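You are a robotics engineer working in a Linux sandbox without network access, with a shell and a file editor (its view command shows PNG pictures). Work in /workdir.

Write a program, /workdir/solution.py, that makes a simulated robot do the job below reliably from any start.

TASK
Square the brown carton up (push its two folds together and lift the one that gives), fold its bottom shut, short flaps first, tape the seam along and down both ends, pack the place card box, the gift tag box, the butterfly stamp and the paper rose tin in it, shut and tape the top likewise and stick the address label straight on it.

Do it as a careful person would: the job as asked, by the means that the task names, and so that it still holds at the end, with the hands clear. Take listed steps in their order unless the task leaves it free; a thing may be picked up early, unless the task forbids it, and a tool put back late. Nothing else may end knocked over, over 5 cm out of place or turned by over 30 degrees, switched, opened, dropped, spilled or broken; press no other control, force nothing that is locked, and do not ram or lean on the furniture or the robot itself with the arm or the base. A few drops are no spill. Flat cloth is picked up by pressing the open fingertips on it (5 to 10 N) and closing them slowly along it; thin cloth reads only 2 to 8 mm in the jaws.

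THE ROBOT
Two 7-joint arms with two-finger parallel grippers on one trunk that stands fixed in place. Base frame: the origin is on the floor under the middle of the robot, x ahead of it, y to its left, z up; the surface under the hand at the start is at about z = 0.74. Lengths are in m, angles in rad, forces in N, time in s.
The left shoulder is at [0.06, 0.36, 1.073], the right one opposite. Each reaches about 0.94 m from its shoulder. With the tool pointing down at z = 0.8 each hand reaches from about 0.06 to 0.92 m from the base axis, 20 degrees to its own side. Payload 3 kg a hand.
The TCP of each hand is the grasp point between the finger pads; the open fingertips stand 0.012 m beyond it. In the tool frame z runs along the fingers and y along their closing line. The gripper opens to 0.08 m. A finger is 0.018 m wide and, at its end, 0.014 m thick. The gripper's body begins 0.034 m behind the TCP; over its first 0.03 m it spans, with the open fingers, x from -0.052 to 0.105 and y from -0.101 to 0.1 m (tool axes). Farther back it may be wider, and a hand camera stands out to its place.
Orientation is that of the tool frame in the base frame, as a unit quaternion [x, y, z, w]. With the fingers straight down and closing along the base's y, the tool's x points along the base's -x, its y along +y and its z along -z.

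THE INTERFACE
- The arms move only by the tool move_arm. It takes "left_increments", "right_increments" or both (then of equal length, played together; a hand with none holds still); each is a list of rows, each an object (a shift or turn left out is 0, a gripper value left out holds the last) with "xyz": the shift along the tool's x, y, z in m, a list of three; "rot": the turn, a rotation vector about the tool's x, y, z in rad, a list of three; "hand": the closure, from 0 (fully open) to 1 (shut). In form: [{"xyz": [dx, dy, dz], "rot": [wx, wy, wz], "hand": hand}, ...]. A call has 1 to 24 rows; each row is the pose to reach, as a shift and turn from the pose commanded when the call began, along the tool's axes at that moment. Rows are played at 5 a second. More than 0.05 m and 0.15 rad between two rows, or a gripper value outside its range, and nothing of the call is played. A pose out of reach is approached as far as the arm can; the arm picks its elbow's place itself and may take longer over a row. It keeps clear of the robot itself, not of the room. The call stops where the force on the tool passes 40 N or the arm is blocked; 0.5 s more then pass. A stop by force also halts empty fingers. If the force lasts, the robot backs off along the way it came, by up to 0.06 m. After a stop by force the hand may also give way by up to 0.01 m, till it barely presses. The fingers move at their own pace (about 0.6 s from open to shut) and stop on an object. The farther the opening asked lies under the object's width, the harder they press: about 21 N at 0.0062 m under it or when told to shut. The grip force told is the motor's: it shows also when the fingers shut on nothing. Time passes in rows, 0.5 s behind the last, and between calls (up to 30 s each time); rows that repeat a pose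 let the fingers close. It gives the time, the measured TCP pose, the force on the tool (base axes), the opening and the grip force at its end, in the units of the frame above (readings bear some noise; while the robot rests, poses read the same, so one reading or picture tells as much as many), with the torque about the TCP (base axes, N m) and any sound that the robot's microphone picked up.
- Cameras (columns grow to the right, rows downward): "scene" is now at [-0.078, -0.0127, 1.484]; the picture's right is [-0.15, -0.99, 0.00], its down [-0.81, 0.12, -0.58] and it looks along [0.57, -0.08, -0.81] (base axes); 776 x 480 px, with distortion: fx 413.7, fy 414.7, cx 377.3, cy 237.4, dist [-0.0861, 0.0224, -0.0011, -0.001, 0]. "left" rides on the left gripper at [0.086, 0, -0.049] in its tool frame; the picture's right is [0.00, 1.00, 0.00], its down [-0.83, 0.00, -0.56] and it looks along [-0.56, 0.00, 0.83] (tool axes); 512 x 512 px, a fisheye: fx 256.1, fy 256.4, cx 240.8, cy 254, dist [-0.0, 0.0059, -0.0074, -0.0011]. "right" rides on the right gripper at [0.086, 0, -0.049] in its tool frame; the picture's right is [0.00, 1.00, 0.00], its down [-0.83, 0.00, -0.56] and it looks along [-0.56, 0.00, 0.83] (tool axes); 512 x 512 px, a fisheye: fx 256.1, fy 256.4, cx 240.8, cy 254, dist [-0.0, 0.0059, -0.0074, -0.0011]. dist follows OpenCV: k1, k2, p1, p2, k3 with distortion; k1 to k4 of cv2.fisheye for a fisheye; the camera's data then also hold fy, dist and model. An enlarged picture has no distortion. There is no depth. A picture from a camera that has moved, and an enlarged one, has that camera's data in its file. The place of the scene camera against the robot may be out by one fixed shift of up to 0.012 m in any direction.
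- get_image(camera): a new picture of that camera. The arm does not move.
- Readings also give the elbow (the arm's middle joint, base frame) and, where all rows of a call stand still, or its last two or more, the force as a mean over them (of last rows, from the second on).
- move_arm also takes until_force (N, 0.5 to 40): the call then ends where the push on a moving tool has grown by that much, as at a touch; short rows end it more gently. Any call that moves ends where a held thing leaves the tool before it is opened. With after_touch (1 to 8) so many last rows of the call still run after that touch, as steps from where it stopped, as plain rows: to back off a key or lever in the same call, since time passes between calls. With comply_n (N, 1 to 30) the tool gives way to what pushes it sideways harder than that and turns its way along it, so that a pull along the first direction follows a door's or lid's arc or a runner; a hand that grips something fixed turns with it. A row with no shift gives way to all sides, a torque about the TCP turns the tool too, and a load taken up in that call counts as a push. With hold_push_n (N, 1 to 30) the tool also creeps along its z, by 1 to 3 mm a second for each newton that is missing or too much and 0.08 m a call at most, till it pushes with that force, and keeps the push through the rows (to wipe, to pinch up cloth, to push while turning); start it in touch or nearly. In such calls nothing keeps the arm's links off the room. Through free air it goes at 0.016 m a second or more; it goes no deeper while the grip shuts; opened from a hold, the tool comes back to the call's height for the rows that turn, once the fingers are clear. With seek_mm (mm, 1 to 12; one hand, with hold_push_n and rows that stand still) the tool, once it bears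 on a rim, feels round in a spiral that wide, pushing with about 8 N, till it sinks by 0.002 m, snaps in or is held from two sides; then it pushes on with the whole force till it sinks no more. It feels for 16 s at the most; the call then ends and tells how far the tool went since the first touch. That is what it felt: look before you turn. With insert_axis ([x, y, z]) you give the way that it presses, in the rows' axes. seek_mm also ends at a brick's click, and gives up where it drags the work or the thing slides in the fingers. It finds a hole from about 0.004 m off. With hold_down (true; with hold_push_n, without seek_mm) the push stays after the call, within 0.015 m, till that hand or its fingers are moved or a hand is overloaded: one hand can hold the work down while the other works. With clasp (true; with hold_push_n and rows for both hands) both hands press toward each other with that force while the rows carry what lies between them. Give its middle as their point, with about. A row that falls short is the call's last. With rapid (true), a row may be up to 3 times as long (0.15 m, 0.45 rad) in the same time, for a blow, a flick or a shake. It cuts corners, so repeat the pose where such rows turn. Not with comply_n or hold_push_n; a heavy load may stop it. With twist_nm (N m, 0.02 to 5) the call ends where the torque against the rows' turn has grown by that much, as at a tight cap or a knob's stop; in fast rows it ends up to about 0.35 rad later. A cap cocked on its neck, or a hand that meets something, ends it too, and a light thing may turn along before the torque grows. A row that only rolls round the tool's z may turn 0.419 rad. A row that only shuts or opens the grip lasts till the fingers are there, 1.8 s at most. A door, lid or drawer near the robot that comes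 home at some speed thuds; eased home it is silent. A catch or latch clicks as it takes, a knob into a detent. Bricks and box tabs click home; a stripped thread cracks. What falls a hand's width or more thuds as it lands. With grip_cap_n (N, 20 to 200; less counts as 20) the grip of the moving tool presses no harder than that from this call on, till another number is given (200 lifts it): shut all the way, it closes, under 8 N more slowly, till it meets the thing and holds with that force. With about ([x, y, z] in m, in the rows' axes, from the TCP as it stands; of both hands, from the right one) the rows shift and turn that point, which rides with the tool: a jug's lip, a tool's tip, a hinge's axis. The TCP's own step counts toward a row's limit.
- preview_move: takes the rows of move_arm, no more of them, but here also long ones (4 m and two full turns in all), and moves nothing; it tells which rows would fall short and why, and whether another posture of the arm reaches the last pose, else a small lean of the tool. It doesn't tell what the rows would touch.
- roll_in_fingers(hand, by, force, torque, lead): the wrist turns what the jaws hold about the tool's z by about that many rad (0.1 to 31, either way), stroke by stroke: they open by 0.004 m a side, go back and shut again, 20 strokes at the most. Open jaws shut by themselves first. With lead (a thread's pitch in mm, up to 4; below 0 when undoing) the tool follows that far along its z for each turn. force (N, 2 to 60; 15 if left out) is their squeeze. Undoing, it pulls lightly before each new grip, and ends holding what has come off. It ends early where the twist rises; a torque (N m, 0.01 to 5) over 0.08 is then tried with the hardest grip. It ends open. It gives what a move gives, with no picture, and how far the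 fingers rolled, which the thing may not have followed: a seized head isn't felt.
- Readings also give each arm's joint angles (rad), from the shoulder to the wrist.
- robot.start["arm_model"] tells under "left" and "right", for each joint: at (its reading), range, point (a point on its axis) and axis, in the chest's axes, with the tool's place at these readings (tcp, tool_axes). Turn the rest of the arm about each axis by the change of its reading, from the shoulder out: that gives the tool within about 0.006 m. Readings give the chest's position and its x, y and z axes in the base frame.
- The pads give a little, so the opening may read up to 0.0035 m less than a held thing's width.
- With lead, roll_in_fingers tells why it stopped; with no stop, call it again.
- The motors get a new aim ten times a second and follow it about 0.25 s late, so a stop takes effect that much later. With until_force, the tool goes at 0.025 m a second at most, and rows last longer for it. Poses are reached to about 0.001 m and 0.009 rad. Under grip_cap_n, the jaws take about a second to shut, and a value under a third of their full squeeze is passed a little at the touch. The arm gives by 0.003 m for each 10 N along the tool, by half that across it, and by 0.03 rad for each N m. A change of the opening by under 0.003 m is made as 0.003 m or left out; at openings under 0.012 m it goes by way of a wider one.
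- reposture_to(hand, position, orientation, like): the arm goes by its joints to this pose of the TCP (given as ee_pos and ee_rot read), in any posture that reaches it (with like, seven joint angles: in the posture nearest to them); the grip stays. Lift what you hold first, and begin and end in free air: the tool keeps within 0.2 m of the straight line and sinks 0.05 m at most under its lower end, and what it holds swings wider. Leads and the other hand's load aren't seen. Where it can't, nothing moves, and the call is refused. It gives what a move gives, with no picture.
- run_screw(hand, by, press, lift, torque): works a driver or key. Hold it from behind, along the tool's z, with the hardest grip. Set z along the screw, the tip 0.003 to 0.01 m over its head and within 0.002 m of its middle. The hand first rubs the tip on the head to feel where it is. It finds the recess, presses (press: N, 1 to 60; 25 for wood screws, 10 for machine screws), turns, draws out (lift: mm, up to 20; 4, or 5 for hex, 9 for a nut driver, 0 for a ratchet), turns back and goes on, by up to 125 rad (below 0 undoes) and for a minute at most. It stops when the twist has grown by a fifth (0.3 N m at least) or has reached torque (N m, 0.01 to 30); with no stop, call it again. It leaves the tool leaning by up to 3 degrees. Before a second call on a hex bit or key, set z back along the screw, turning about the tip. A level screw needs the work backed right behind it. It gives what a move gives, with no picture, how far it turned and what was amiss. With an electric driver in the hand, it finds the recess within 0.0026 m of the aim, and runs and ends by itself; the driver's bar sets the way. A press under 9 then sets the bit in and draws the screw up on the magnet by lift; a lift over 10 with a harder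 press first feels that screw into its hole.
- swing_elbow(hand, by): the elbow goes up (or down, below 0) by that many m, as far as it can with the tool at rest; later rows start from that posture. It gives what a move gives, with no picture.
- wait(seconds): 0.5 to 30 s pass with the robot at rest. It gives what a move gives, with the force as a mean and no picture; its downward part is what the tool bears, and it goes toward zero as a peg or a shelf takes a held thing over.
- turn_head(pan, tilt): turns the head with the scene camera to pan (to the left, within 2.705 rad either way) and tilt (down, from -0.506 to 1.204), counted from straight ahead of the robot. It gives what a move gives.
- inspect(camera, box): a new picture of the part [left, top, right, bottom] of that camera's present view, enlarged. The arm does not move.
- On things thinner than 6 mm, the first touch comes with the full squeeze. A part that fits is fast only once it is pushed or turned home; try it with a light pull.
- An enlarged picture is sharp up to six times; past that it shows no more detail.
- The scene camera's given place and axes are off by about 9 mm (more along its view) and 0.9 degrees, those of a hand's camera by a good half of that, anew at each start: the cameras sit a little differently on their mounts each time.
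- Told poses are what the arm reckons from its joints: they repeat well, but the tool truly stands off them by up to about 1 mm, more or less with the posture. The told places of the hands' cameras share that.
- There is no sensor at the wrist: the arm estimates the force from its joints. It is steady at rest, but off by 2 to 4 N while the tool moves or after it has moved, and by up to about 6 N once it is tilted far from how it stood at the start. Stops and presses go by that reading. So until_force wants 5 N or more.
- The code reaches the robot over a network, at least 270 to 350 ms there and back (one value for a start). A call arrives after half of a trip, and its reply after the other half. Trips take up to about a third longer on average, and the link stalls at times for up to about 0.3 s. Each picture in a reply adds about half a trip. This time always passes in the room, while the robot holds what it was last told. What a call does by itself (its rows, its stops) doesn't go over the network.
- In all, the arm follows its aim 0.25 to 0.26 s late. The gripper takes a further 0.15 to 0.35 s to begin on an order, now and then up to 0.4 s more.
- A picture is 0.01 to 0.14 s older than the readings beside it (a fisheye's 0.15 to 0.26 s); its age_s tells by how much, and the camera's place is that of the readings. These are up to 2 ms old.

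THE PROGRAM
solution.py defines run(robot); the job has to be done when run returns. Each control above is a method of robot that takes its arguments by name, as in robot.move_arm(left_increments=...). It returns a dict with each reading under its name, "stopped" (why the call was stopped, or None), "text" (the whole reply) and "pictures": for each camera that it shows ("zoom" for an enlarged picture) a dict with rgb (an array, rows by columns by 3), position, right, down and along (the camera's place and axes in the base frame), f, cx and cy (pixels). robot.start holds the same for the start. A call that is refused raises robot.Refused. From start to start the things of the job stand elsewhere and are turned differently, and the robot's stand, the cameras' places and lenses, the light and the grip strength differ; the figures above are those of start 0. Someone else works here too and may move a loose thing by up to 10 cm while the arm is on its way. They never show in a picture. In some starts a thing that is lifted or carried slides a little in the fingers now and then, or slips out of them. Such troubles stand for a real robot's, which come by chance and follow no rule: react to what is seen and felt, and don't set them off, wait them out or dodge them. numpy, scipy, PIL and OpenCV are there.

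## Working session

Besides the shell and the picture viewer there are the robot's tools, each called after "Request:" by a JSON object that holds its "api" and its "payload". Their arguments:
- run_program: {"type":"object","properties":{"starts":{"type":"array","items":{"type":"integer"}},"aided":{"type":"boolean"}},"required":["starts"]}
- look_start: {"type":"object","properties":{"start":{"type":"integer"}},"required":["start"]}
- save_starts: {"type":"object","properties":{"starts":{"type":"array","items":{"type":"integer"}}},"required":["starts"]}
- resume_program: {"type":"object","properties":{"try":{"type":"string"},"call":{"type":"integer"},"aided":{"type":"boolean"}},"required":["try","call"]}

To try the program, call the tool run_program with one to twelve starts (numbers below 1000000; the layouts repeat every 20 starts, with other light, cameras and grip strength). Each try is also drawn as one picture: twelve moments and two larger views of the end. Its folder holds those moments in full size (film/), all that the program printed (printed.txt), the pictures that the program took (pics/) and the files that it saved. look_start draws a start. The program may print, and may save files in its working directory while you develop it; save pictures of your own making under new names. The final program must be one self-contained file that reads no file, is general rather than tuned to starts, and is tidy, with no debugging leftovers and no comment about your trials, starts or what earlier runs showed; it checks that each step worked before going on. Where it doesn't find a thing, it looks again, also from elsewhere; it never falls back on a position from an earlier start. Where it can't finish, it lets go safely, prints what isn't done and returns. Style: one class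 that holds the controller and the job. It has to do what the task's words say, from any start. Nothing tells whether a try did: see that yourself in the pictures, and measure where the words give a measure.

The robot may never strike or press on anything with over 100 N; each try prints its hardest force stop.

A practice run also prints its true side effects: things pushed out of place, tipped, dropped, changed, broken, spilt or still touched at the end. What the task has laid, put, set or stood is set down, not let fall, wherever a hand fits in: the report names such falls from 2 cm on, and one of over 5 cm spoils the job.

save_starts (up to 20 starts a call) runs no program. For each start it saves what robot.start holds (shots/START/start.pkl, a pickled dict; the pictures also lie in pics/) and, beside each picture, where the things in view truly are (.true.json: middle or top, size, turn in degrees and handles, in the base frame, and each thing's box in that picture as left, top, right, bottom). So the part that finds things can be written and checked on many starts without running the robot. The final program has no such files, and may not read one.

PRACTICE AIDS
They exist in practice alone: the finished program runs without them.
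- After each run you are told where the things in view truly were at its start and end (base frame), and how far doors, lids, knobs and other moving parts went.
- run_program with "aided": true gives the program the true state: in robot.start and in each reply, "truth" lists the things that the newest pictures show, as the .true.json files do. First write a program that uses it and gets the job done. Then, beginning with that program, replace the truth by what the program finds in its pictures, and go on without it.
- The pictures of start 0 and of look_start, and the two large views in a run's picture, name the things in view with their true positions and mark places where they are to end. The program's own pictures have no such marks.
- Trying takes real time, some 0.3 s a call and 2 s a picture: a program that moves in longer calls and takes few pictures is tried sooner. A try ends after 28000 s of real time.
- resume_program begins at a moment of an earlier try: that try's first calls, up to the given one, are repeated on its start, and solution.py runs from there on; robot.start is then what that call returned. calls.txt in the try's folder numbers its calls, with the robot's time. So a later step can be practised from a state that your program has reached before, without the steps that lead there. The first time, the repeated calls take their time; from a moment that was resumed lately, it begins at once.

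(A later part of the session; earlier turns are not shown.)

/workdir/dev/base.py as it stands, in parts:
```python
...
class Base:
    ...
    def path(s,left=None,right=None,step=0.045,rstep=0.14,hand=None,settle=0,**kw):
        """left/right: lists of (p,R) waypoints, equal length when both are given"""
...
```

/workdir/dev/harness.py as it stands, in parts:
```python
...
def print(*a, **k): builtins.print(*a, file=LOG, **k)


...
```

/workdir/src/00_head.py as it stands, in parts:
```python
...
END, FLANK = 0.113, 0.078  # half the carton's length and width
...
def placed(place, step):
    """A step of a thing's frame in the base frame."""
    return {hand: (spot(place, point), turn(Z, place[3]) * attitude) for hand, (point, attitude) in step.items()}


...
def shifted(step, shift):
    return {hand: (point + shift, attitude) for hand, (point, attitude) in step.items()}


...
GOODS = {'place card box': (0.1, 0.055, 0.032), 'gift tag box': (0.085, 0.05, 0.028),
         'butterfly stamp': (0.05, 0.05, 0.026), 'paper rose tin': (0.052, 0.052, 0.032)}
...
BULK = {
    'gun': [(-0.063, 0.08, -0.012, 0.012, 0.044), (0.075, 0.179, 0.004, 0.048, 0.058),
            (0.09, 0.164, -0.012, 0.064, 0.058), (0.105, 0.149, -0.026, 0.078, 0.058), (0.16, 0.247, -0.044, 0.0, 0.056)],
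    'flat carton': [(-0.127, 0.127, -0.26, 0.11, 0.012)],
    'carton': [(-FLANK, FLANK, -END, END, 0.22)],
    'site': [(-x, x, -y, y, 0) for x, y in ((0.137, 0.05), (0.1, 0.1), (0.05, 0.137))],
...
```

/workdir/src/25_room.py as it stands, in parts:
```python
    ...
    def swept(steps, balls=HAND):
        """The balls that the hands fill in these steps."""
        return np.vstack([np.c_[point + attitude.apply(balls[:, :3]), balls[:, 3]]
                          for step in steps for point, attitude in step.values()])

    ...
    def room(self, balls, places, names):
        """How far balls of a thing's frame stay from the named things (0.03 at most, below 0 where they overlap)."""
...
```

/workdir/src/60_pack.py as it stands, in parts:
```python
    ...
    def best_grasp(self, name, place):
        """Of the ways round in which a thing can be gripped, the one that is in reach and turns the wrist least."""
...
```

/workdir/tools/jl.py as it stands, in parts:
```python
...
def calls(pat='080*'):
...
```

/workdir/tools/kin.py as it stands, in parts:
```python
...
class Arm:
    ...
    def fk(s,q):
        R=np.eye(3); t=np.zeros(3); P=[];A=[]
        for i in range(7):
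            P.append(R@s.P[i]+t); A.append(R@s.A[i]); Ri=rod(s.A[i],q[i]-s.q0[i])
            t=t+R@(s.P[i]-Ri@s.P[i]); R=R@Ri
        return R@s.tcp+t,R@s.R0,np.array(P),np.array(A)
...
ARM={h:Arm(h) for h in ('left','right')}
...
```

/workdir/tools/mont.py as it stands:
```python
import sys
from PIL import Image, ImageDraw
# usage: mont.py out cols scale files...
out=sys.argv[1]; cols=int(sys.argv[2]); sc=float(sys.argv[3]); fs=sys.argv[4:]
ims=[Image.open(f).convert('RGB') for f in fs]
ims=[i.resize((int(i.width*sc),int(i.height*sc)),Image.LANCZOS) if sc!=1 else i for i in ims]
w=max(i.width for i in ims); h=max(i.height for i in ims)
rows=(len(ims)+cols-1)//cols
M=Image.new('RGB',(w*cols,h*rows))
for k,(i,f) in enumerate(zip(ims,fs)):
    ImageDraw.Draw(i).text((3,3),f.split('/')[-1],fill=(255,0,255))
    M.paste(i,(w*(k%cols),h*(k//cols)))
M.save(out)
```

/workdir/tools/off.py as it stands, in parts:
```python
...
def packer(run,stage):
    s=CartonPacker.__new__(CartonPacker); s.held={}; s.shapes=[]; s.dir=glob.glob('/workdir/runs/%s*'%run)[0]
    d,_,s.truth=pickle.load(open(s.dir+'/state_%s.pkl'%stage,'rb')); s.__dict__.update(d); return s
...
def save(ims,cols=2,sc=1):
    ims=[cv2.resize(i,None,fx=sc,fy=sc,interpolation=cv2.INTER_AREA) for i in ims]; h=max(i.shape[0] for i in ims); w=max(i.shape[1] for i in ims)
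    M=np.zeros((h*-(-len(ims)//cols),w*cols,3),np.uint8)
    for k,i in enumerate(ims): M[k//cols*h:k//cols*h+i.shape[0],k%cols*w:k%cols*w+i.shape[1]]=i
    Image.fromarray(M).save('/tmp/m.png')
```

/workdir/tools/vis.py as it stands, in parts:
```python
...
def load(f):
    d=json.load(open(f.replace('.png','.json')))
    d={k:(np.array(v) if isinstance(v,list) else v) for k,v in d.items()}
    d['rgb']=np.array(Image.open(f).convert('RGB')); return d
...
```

```bash
cd /workdir; cat > /tmp/a.py <<'E'
import sys; sys.path.insert(0,'/workdir/tools')
from jl import *
SD={'left':1,'right':-1}
def geo(h,q):
    pc,Rc,P,A=ARM[h].fk(np.array(q)); S=P[0]; W=P[5]; a5=A[4]*np.sign(A[4]@(W-P[3])); F=W-0.384*a5
    H=W+0.09*A[5]*-SD[h]*-1 if False else W+0.09*A[5]*(-SD[h])*(1)
    d=lambda p: np.linalg.norm((p-S)*[1,1,(p[2]>S[2])])
    return dict(W=d(W),Hp=d(W+0.09*A[5]),Hm=d(W-0.09*A[5]),W7=d(P[6]),T=d(pc),Ey=P[3][1],Fy=F[1],F2y=(F+0.06*a5)[1],Hz=min((W+0.09*A[5])[2],(W-0.09*A[5])[2]))
for h,q in (('left',[-1.57,1.4,1.73,2.82,-1.37,1.45,-3.37]),('left',[-1.82,0.99,1.48,2.82,-1.44,0.99,-0.12]),('right',[-1.62,1.21,1.78,2.29,-0.74,0.94,-0.72]),('right',[-1.58,0.59,1.7,2.04,-0.62,1.26,0.37])):
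    print(h,{k:round(float(v),3) for k,v in geo(h,q).items()})
C=calls('08*'); G=[geo(c['h'],c['q1']) for c in C]
for h in SD:
    for k in ('W','Hp','Hm','W7','T'):
        v=np.array([g[k] for g,c in zip(G,C) if c['h']==h]); print(h,k,np.sort(v)[[0,3,10,30,100]])
for run in ('080_start32','081_start52','081_start50'):
    I=[i for i,c in enumerate(C) if c['run']==run and c['h']=='right']
    for k in ('Ey','Fy'):
        i=min(I,key=lambda i:G[i][k]); print(run,k,'%.3f %.3f'%(G[i]['Ey'],G[i]['Fy']),C[i]['stack'][-3:-1],C[i]['q1'])
for h,k in (('left','Hp'),('left','Hm'),('right','Hp'),('right','Hm')):
    I=sorted([i for i,c in enumerate(C) if c['h']==h],key=lambda i:G[i][k])[:60:15]
    for i in I: print(h,k,'%.3f'%G[i][k],C[i]['run'],C[i]['stack'][-3:-1],C[i]['q1'].round(2))
E
python3 /tmp/a.py; ls runs/081_start42/pics | grep png | tail -12
```

```text
left {'W': 0.283, 'Hp': 0.366, 'Hm': 0.206, 'W7': 0.327, 'T': 0.328, 'Ey': 0.669, 'Fy': 0.693, 'F2y': 0.636, 'Hz': 1.113}
left {'W': 0.281, 'Hp': 0.365, 'Hm': 0.202, 'W7': 0.326, 'T': 0.325, 'Ey': 0.64, 'Fy': 0.684, 'F2y': 0.644, 'Hz': 1.039}
right {'W': 0.444, 'Hp': 0.399, 'Hm': 0.5, 'W7': 0.511, 'T': 0.525, 'Ey': -0.653, 'Fy': -0.71, 'F2y': -0.672, 'Hz': 1.163}
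right {'W': 0.51, 'Hp': 0.476, 'Hm': 0.557, 'W7': 0.551, 'T': 0.541, 'Ey': -0.528, 'Fy': -0.565, 'F2y': -0.545, 'Hz': 1.285}
left W [0.209 0.218 0.241 0.271 0.316]
left Hp [0.145 0.168 0.181 0.251 0.299]
left Hm [0.174 0.182 0.193 0.215 0.278]
left W7 [0.27  0.287 0.293 0.311 0.365]
left T [0.269 0.293 0.306 0.313 0.346]
right W [0.205 0.206 0.208 0.235 0.286]
right Hp [0.166 0.168 0.181 0.202 0.222]
right Hm [0.149 0.165 0.198 0.23  0.269]
right W7 [0.276 0.287 0.288 0.312 0.338]
right T [0.273 0.287 0.288 0.304 0.352]
080_start32 Ey -0.615 -0.658 ['stroke', 'roll'] [-1.15   1.487  1.395  2.18  -0.075  1.248 -3.166]
080_start32 Fy -0.615 -0.658 ['stroke', 'roll'] [-1.15   1.487  1.395  2.18  -0.075  1.248 -3.166]
081_start52 Ey -0.651 -0.707 ['let_go', 'shift'] [-1.62   1.201  1.826  2.271 -0.714  0.974 -0.714]
081_start52 Fy -0.650 -0.709 ['let_go', 'shift'] [-1.627  1.201  1.855  2.231 -0.686  1.023 -0.735]
081_start50 Ey -0.637 -0.701 ['approach', 'rest'] [-1.321  1.396  1.953  1.963 -1.255  1.85   0.25 ]
081_start50 Fy -0.637 -0.701 ['approach', 'rest'] [-1.321  1.396  1.953  1.963 -1.255  1.85   0.25 ]
left Hp 0.145 081_start50 ['play', 'move'] [-0.8  -0.41  1.33  3.03  1.1   0.45 -1.42]
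left Hp 0.227 080_start39 ['slide_flat', 'play'] [ 0.38  0.27  0.04  2.94  0.1  -0.08  1.98]
left Hp 0.251 080_start39 ['open_folds', 'play'] [0.32 0.37 0.   2.65 0.99 0.15 0.9 ]
left Hp 0.256 080_start34 ['slide_flat', 'play'] [-0.95 -1.36  1.9   2.6   1.76  1.22  1.56]
left Hm 0.174 081_start50 ['turn_on', 'play'] [-2.14  0.84  2.02  2.97 -1.    0.92 -0.07]
left Hm 0.203 081_start50 ['let_go', 'shift'] [-1.82  0.99  1.48  2.82 -1.44  0.99 -0.12]
left Hm 0.215 081_start54 ['turn_on', 'play'] [-1.63  1.    2.11  2.86 -0.91  1.16  0.37]
left Hm 0.235 081_start50 ['<lambda>', 'turn_on'] [-1.89  0.95  1.76  2.75 -1.15  1.08 -0.22]
right Hp 0.166 081_start40 ['grasp', 'hover'] [-2.24  0.6   2.04  3.   -0.94  0.68  0.66]
right Hp 0.184 081_start59 ['grasp', 'hover'] [-1.82  0.6   1.93  2.94 -0.97  0.69  1.02]
right Hp 0.202 081_start54 ['grasp', 'play'] [-1.55  1.12  1.22  2.79 -2.45  0.81 -1.7 ]
right Hp 0.207 080_start39 ['grasp', 'play'] [-0.98  0.47  1.28  2.81 -2.14  0.76 -0.73]
right Hm 0.149 080_start37 ['approach', 'hover'] [-0.06  0.03  0.21  3.03  2.25  1.51 -1.51]
right Hm 0.210 080_start37 ['lay_down', 'roll_over'] [-0.11  0.13  0.14  2.78  1.89  1.39  1.01]
right Hm 0.230 080_start33 ['slide_gun', 'play'] [-1.89 -0.28  2.52  2.77  0.87  0.22 -0.17]
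right Hm 0.243 080_start35 ['roll_over', 'play'] [ 0.05  0.3   0.25  2.7   2.18  1.34 -0.72]
147_scene.png
155_scene.png
156_zoom.png
159_scene.png
161_right.png
164_scene.png
169_scene.png
170_zoom.png
173_scene.png
175_right.png
178_scene.png
183_scene.png
```

```bash
cd /workdir; cat > /tmp/a.py <<'E'
import sys; sys.path.insert(0,'/workdir/tools')
from jl import *
SD={'left':1,'right':-1}
def geo(h,q):
    pc,Rc,P,A=ARM[h].fk(np.array(q)); S=P[0]; W=P[5]; H=W-SD[h]*0.09*A[5]
    seg=lambda a,b: min(np.linalg.norm(H-(a+(b-a)*t)) for t in np.linspace(0,1,9))
    return np.array([seg(S,S+0.075*A[1]),seg(S,S-0.075*A[1]),seg(S,S-[0,0,0.3]),seg(S,P[2]),H[2]])
for h,q in (('left',[-1.57,1.4,1.73,2.82,-1.37,1.45,-3.37]),('left',[-1.82,0.99,1.48,2.82,-1.44,0.99,-0.12])): print(geo(h,q))
C=calls('08*'); G=np.array([geo(c['h'],c['q1']) for c in C])
for h in SD:
  for k in range(4):
    I=sorted([i for i,c in enumerate(C) if c['h']==h],key=lambda i:G[i][k]); seen=set()
    for i in I:
        key=(C[i]['run'],C[i]['stack'][-3])
        if key in seen: continue
        seen.add(key); print(h,k,G[i],C[i]['run'][4:],C[i]['stack'][-3:-1],C[i]['q1'].round(2))
        if len(seen)>1: break
E
python3 /tmp/a.py; cat > /tmp/b.py <<'E'
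import sys; sys.path.insert(0,'/workdir/tools')
exec(open('/workdir/tools/off.py').read())
BULK['carton']=[(-FLANK,FLANK,-END,END,0.175),(-0.133,0.133,-0.108,0.108,0.16)]
import glob
for d in sorted(glob.glob('/workdir/runs/08*/state_7.pkl')+glob.glob('/workdir/runs/079*/state_7.pkl')):
    s=packer(d.split('/')[-2],7); out=[]
    for n in GOODS:
        st=s.best_grasp(n,s.places[n]); steps=[st,shifted(st,st['left'][1].apply(-0.04*Z)),shifted(st,0.09*Z)]
        out.append('%.3f az%3d'%(s.room(s.swept(steps),s.places[n][None],['carton'])[0],np.degrees(np.arctan2(*placed(s.places[n],st)['left'][1].apply(X)[1::-1]))%360))
    if min(float(o.split()[0]) for o in out)<0.03: print(d.split('/')[-2],s.places['carton'][:2],out)
E
python3 /tmp/b.py;  python3 tools/mont.py /tmp/m.png 2 1 runs/081_start42/pics/170_zoom.png runs/081_start42/pics/175_right.png; grep -A9 "#310 STOP" runs/081_start53/log.txt | cut -c1-200
```

```text
[0.206 0.137 0.206 0.206 1.113]
[0.204 0.133 0.202 0.204 1.04 ]
left 0 [0.174 0.134 0.174 0.174 1.114] start50 ['turn_on', 'play'] [-2.14  0.84  2.02  2.97 -1.    0.92 -0.07]
left 0 [0.18  0.136 0.18  0.18  1.115] start45 ['turn_on', 'play'] [-1.67  0.85  1.98  2.94 -1.02  0.94  0.37]
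left 1 [0.185 0.134 0.182 0.185 1.041] start52 ['turn_on', 'play'] [-1.91  0.26  1.81  2.97 -0.84  0.35 -0.16]
left 1 [0.205 0.134 0.203 0.205 1.041] start50 ['turn_on', 'play'] [-1.82  0.99  1.48  2.82 -1.44  0.99 -0.12]
left 2 [0.174 0.134 0.174 0.174 1.114] start50 ['turn_on', 'play'] [-2.14  0.84  2.02  2.97 -1.    0.92 -0.07]
left 2 [0.18  0.136 0.18  0.18  1.115] start45 ['turn_on', 'play'] [-1.67  0.85  1.98  2.94 -1.02  0.94  0.37]
left 3 [0.174 0.134 0.174 0.174 1.114] start50 ['turn_on', 'play'] [-2.14  0.84  2.02  2.97 -1.    0.92 -0.07]
left 3 [0.18  0.136 0.18  0.18  1.115] start45 ['turn_on', 'play'] [-1.67  0.85  1.98  2.94 -1.02  0.94  0.37]
right 0 [0.128 0.172 0.168 0.172 1.035] start40 ['let_go', 'shift'] [-2.04  0.23  1.86  3.01 -0.84  0.3   0.6 ]
right 0 [0.132 0.174 0.17  0.174 1.036] start40 ['grasp', 'play'] [-2.06  0.22  1.88  3.01 -0.81  0.3   0.58]
right 1 [0.132 0.166 0.166 0.166 1.085] start40 ['grasp', 'hover'] [-2.24  0.6   2.04  3.   -0.94  0.68  0.66]
right 1 [0.234 0.168 0.215 0.234 0.979] start54 ['grasp', 'hover'] [ 1.52 -1.04 -1.72  2.79 -2.2   0.76 -1.8 ]
right 2 [0.132 0.166 0.166 0.166 1.085] start40 ['grasp', 'hover'] [-2.24  0.6   2.04  3.   -0.94  0.68  0.66]
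right 2 [0.128 0.172 0.168 0.172 1.035] start40 ['let_go', 'shift'] [-2.04  0.23  1.86  3.01 -0.84  0.3   0.6 ]
right 3 [0.132 0.166 0.166 0.166 1.085] start40 ['grasp', 'hover'] [-2.24  0.6   2.04  3.   -0.94  0.68  0.66]
right 3 [0.13  0.172 0.168 0.172 1.036] start40 ['let_go', 'shift'] [-2.06  0.23  1.88  3.01 -0.82  0.3   0.59]
079_start20 [0.42 0.03] ['0.030 az 82', '0.030 az 83', '0.007 az176', '0.016 az165']
079_start21 [0.48 0.14] ['0.030 az122', '0.030 az121', '-0.013 az126', '0.030 az165']
079_start22 [0.55 0.08] ['0.030 az246', '0.030 az246', '0.017 az160', '0.006 az165']
079_start24 [0.52 0.1 ] ['0.030 az118', '0.030 az118', '0.021 az123', '0.030 az165']
080_start34 [0.495 0.11 ] ['-0.021 az171', '0.030 az171', '-0.007 az176', '0.030 az165']
080_start36 [0.51 0.23] ['0.030 az225', '0.030 az 44', '0.019 az139', '-0.005 az165']
080_start37 [0.51 0.06] ['0.030 az189', '0.030 az188', '0.030 az194', '-0.010 az165']
081_start45 [0.49 0.16] ['0.030 az 98', '0.025 az 99', '0.030 az193', '0.030 az165']
081_start50 [0.43 0.23] ['0.030 az129', '0.020 az129', '0.030 az134', '0.030 az165']
081_start54 [0.495 0.11 ] ['-0.022 az170', '0.030 az174', '-0.008 az176', '0.030 az165']
  #310 STOP stopped in row 1 (left hand): the force on the tool passed its limit at 40 N (the readings are from after the stop); the ['<genexpr>', 'grasp', 'grip', 'move']
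TROUBLE at call 310 t 745 ['<lambda>:1380', 'pack:1276', '<genexpr>:1276', 'grasp:1099', 'grip:334', 'move:318']
TROUBLE left [0.393 0.367 0.776] [ 0.7 -0.8  0. ] [-1.52  0.99  1.16  2.52 -0.9   1.05  1.06]
TROUBLE right [ 0.6  -0.4   1.08] [-0.6  1.   0.8] [-1.58  0.57  1.7   2.04 -0.6   1.24  0.35]
Trouble: stopped in row 1 (left hand): the force on the tool passed its limit at 40 N (the readings are from after the stop); the commanded pose is now the measured one.
  #322 INHAND place card box [-20.  -0.   3.] tilt 0 gap 0.0535 pack
== 8 pack the place card box: call 330 t 784 [  0.49   0.11   0.74 -15.  ] bbf90 btf-43 fbf90 ftf-43 lbf91 ltf1 rbf90 rtf1 rw87 carton 1.0 2.0 0.0
    place [-10.   0.  20.  76.   0.]
  #337 INHAND gift tag box [-7. -0.  9.] tilt 0 gap 0.0482 pack
== 9 pack the gift tag box: call 345 t 815 [  0.49   0.11   0.74 -15.  ] bbf90 btf-43 fbf90 ftf-43 lbf91 ltf1 rbf90 rtf1 rw87 carton 1.0 2.0 0.0
```

View /tmp/m.png

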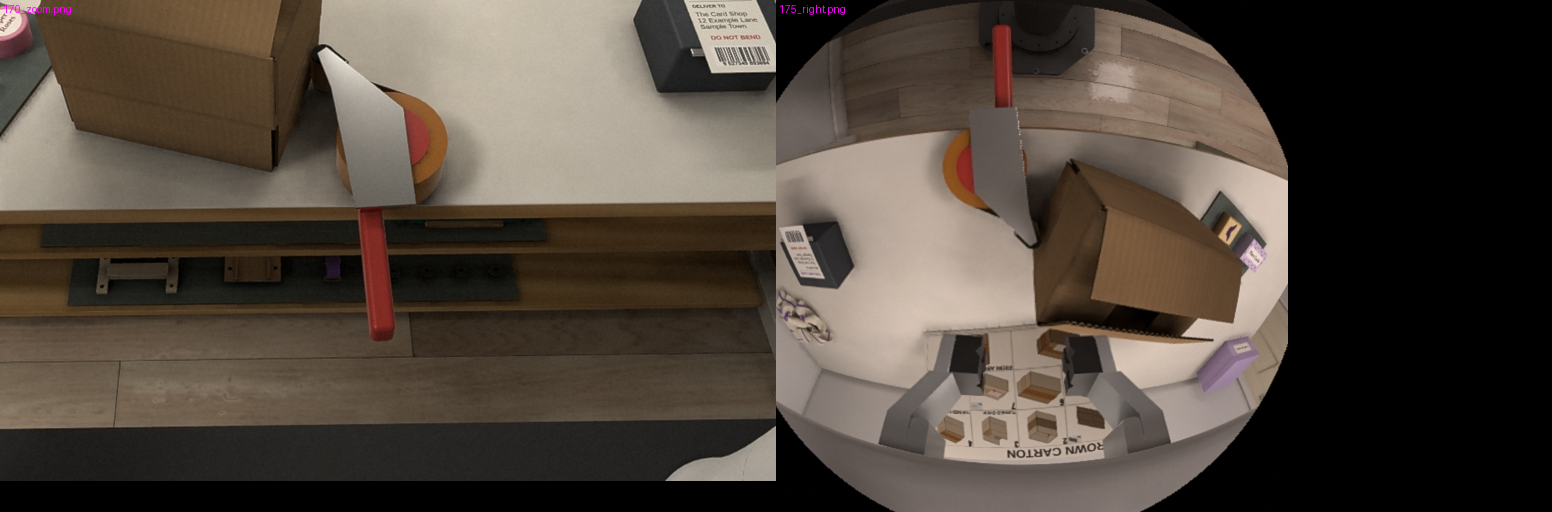

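```bash
cd /workdir; cat > tools/jv.py <<'E'
import sys; sys.path.insert(0,'/workdir/tools')
from jl import *
L,am=pickle.load(open(glob.glob('/workdir/runs/%s/joints.pkl'%sys.argv[1])[0],'rb'))
for c in L:
    if int(sys.argv[2])<=c['n']<=int(sys.argv[3]):
        for h in ARM:
            if h+'_increments' in c['k'] or c['k'].get('hand')==h: a=c['after'][h]; print(c['n'],c['control'][:4],c['stack'][-3:-1],h[0],a[1],a[4].round(0),np.round(a[0],1),'%.1fs'%c['dt'])
E
python3 tools/jv.py 081_start53 305 310; python3 tools/jv.py 081_start53 87 90; python3 tools/jv.py 081_start45 275 278; grep -n "^8[0-9]\|^9[0-2]" runs/081_start53/calls.txt | cut -c1-120 | head -3; ls runs/081_start53/pics | grep png | sed -n 17,24p
```

```text
305 move ['grasp', 'hover'] l [0.392 0.367 0.865] [ 1. -2.  0.] [-1.7  0.9  1.5  2.6 -0.7  1.2  1. ] 4.4s
307 move ['grasp', 'play'] l [0.41  0.377 0.81 ] [ 0. -1.  0.] [-1.6  1.   1.3  2.5 -0.8  1.1  1. ] 1.9s
308 move ['grasp', 'play'] l [0.393 0.367 0.775] [ 1. -0.  1.] [-1.5  1.   1.2  2.5 -0.9  1.   1.1] 2.4s
310 move ['grasp', 'grip'] l [0.393 0.367 0.776] [ 1. -1.  0.] [-1.5  1.   1.2  2.5 -0.9  1.1  1.1] 2.0s
87 move ['fold_short_flaps', 'play'] l [0.553 0.254 1.056] [-2.  1. -1.] [-1.5  0.9  1.7  2.2 -0.4  1.1  0.2] 1.7s
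87 move ['fold_short_flaps', 'play'] r [ 0.468 -0.065  1.058] [-2.  1.  0.] [-1.5  0.6  2.   2.5 -0.3  0.5  1. ] 1.7s
88 repo ['hover', 'prepare'] r [0.409 0.122 1.05 ] [ 0.  2. -2.] [ 0.6  0.1  0.4  2.  -0.4  1.   1.5] 4.6s
89 move ['fold_long_flaps', 'hover'] l [0.612 0.068 1.027] [-0. -1. -1.] [-0.4  0.8  1.1  1.5 -0.6  1.5  0.6] 2.3s
89 move ['fold_long_flaps', 'hover'] r [0.408 0.122 1.029] [-1. -0. -1.] [ 0.6  0.2  0.4  2.  -0.4  0.9  1.5] 2.3s
90 move ['fold_long_flaps', 'play'] l [0.613 0.067 0.986] [ 1.  0. -2.] [-0.4  0.8  1.1  1.6 -0.6  1.5  0.6] 1.7s
90 move ['fold_long_flaps', 'play'] r [0.409 0.123 1.006] [-0.  1.  2.] [ 0.6  0.2  0.4  2.  -0.4  0.9  1.5] 1.7s
275 move ['grasp', 'hover'] l [0.542 0.459 0.865] [ 2.  2. -2.] [-1.4  1.1  1.4  2.3 -1.5  1.6 -0.6] 5.4s
277 move ['grasp', 'play'] l [0.544 0.44  0.81 ] [2. 2. 0.] [-1.3  1.1  1.3  2.2 -1.6  1.6 -0.5] 1.8s
278 move ['grasp', 'play'] l [0.543 0.449 0.792] [1. 1. 2.] [-1.2  1.1  1.3  2.2 -1.6  1.5 -0.5] 2.2s
80:80 211.8 s inspect
81:81 215.1 s move_arm
82:82 215.5 s inspect
057_zoom.png
063_zoom.png
083_zoom.png
088_zoom.png
103_zoom.png
105_zoom.png
116_scene.png
124_zoom.png
```

```bash
cd /workdir; ls runs/081_start53/pics | grep png | tr '\n' ' ' | cut -c1-1500; python3 - <<'E'
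import glob,subprocess
f=lambda r,lo,hi:[p for p in sorted(glob.glob('/workdir/runs/%s/pics/*.png'%r)) if lo<=int(p.split('/')[-1][:3])<=hi]
import json
for p in f('081_start53',360,390): print(p[-14:],json.load(open(p[:-4]+'.json')).get('time_s'))
E
grep -n "get_image" runs/081_start53/calls.txt | sed -n 18,34p | tr '\n' ' '
```

```text
000_left.png 000_right.png 000_scene.png 008_scene.png 009_left.png 010_right.png 013_left.png 014_left.png 015_right.png 017_right.png 019_right.png 023_scene.png 024_scene.png 028_right.png 032_right.png 044_zoom.png 057_zoom.png 063_zoom.png 083_zoom.png 088_zoom.png 103_zoom.png 105_zoom.png 116_scene.png 124_zoom.png 127_zoom.png 130_zoom.png 149_zoom.png 151_right.png 157_zoom.png 160_zoom.png 163_right.png 167_right.png 175_right.png 179_right.png 214_right.png 218_zoom.png 221_zoom.png 232_zoom.png 236_zoom.png 246_zoom.png 249_right.png 254_zoom.png 257_zoom.png 260_right.png 264_right.png 299_right.png 303_zoom.png 306_zoom.png 320_zoom.png 325_zoom.png 338_zoom.png 342_zoom.png 349_zoom.png 351_left.png 354_left.png 356_scene.png 362_left.png 365_left.png 370_zoom.png 378_left.png 381_left.png 386_zoom.png 393_left.png 396_left.png 402_zoom.png 409_left.png 412_left.png 417_zoom.png 425_zoom.png 443_zoom.png 445_right.png 450_zoom.png 453_zoom.png 456_right.png 459_right.png 493_right.png 497_zoom.png 500_zoom.png 511_zoom.png 514_zoom.png 524_zoom.png 526_right.png 531_zoom.png 534_zoom.png 538_right.png 541_right.png 575_right.png 579_zoom.png 580_zoom.png 583_right.png 586_right.png 593_zoom.png 597_left.png 604_zoom.png 607_zoom.png 624_zoom.png 640_zoom.png 641_zoom.png 642_zoom.png 
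s/362_left.png None
s/365_left.png None
s/370_zoom.png None
s/378_left.png None
s/381_left.png None
s/386_zoom.png None
146:146 370.4 s get_image 178:178 439.7 s get_image 210:210 517.2 s get_image 221:221 543.0 s get_image 224:224 547.2 s get_image 257:257 619.4 s get_image 306:306 739.0 s get_image 309:309 743.2 s get_image 311:311 745.3 s get_image 317:317 758.4 s get_image 320:320 762.6 s get_image 332:332 788.6 s get_image 335:335 793.2 s get_image 347:347 819.4 s get_image 350:350 823.9 s get_image 362:362 849.6 s get_image 365:365 853.8 s get_image 
```

```bash
cd /workdir; cd runs/081_start53/pics; python3 - <<'E'
from PIL import Image
a=Image.open('116_scene.png').crop((150,60,600,380)).resize((720,512)); b=Image.open('354_left.png'); c=Image.open('365_left.png')
M=Image.new('RGB',(720+1024,512)); M.paste(a,(0,0)); M.paste(b,(720,0)); M.paste(c,(1232,0)); M.save('/tmp/m.png')
E
```

```text
(no output)
```

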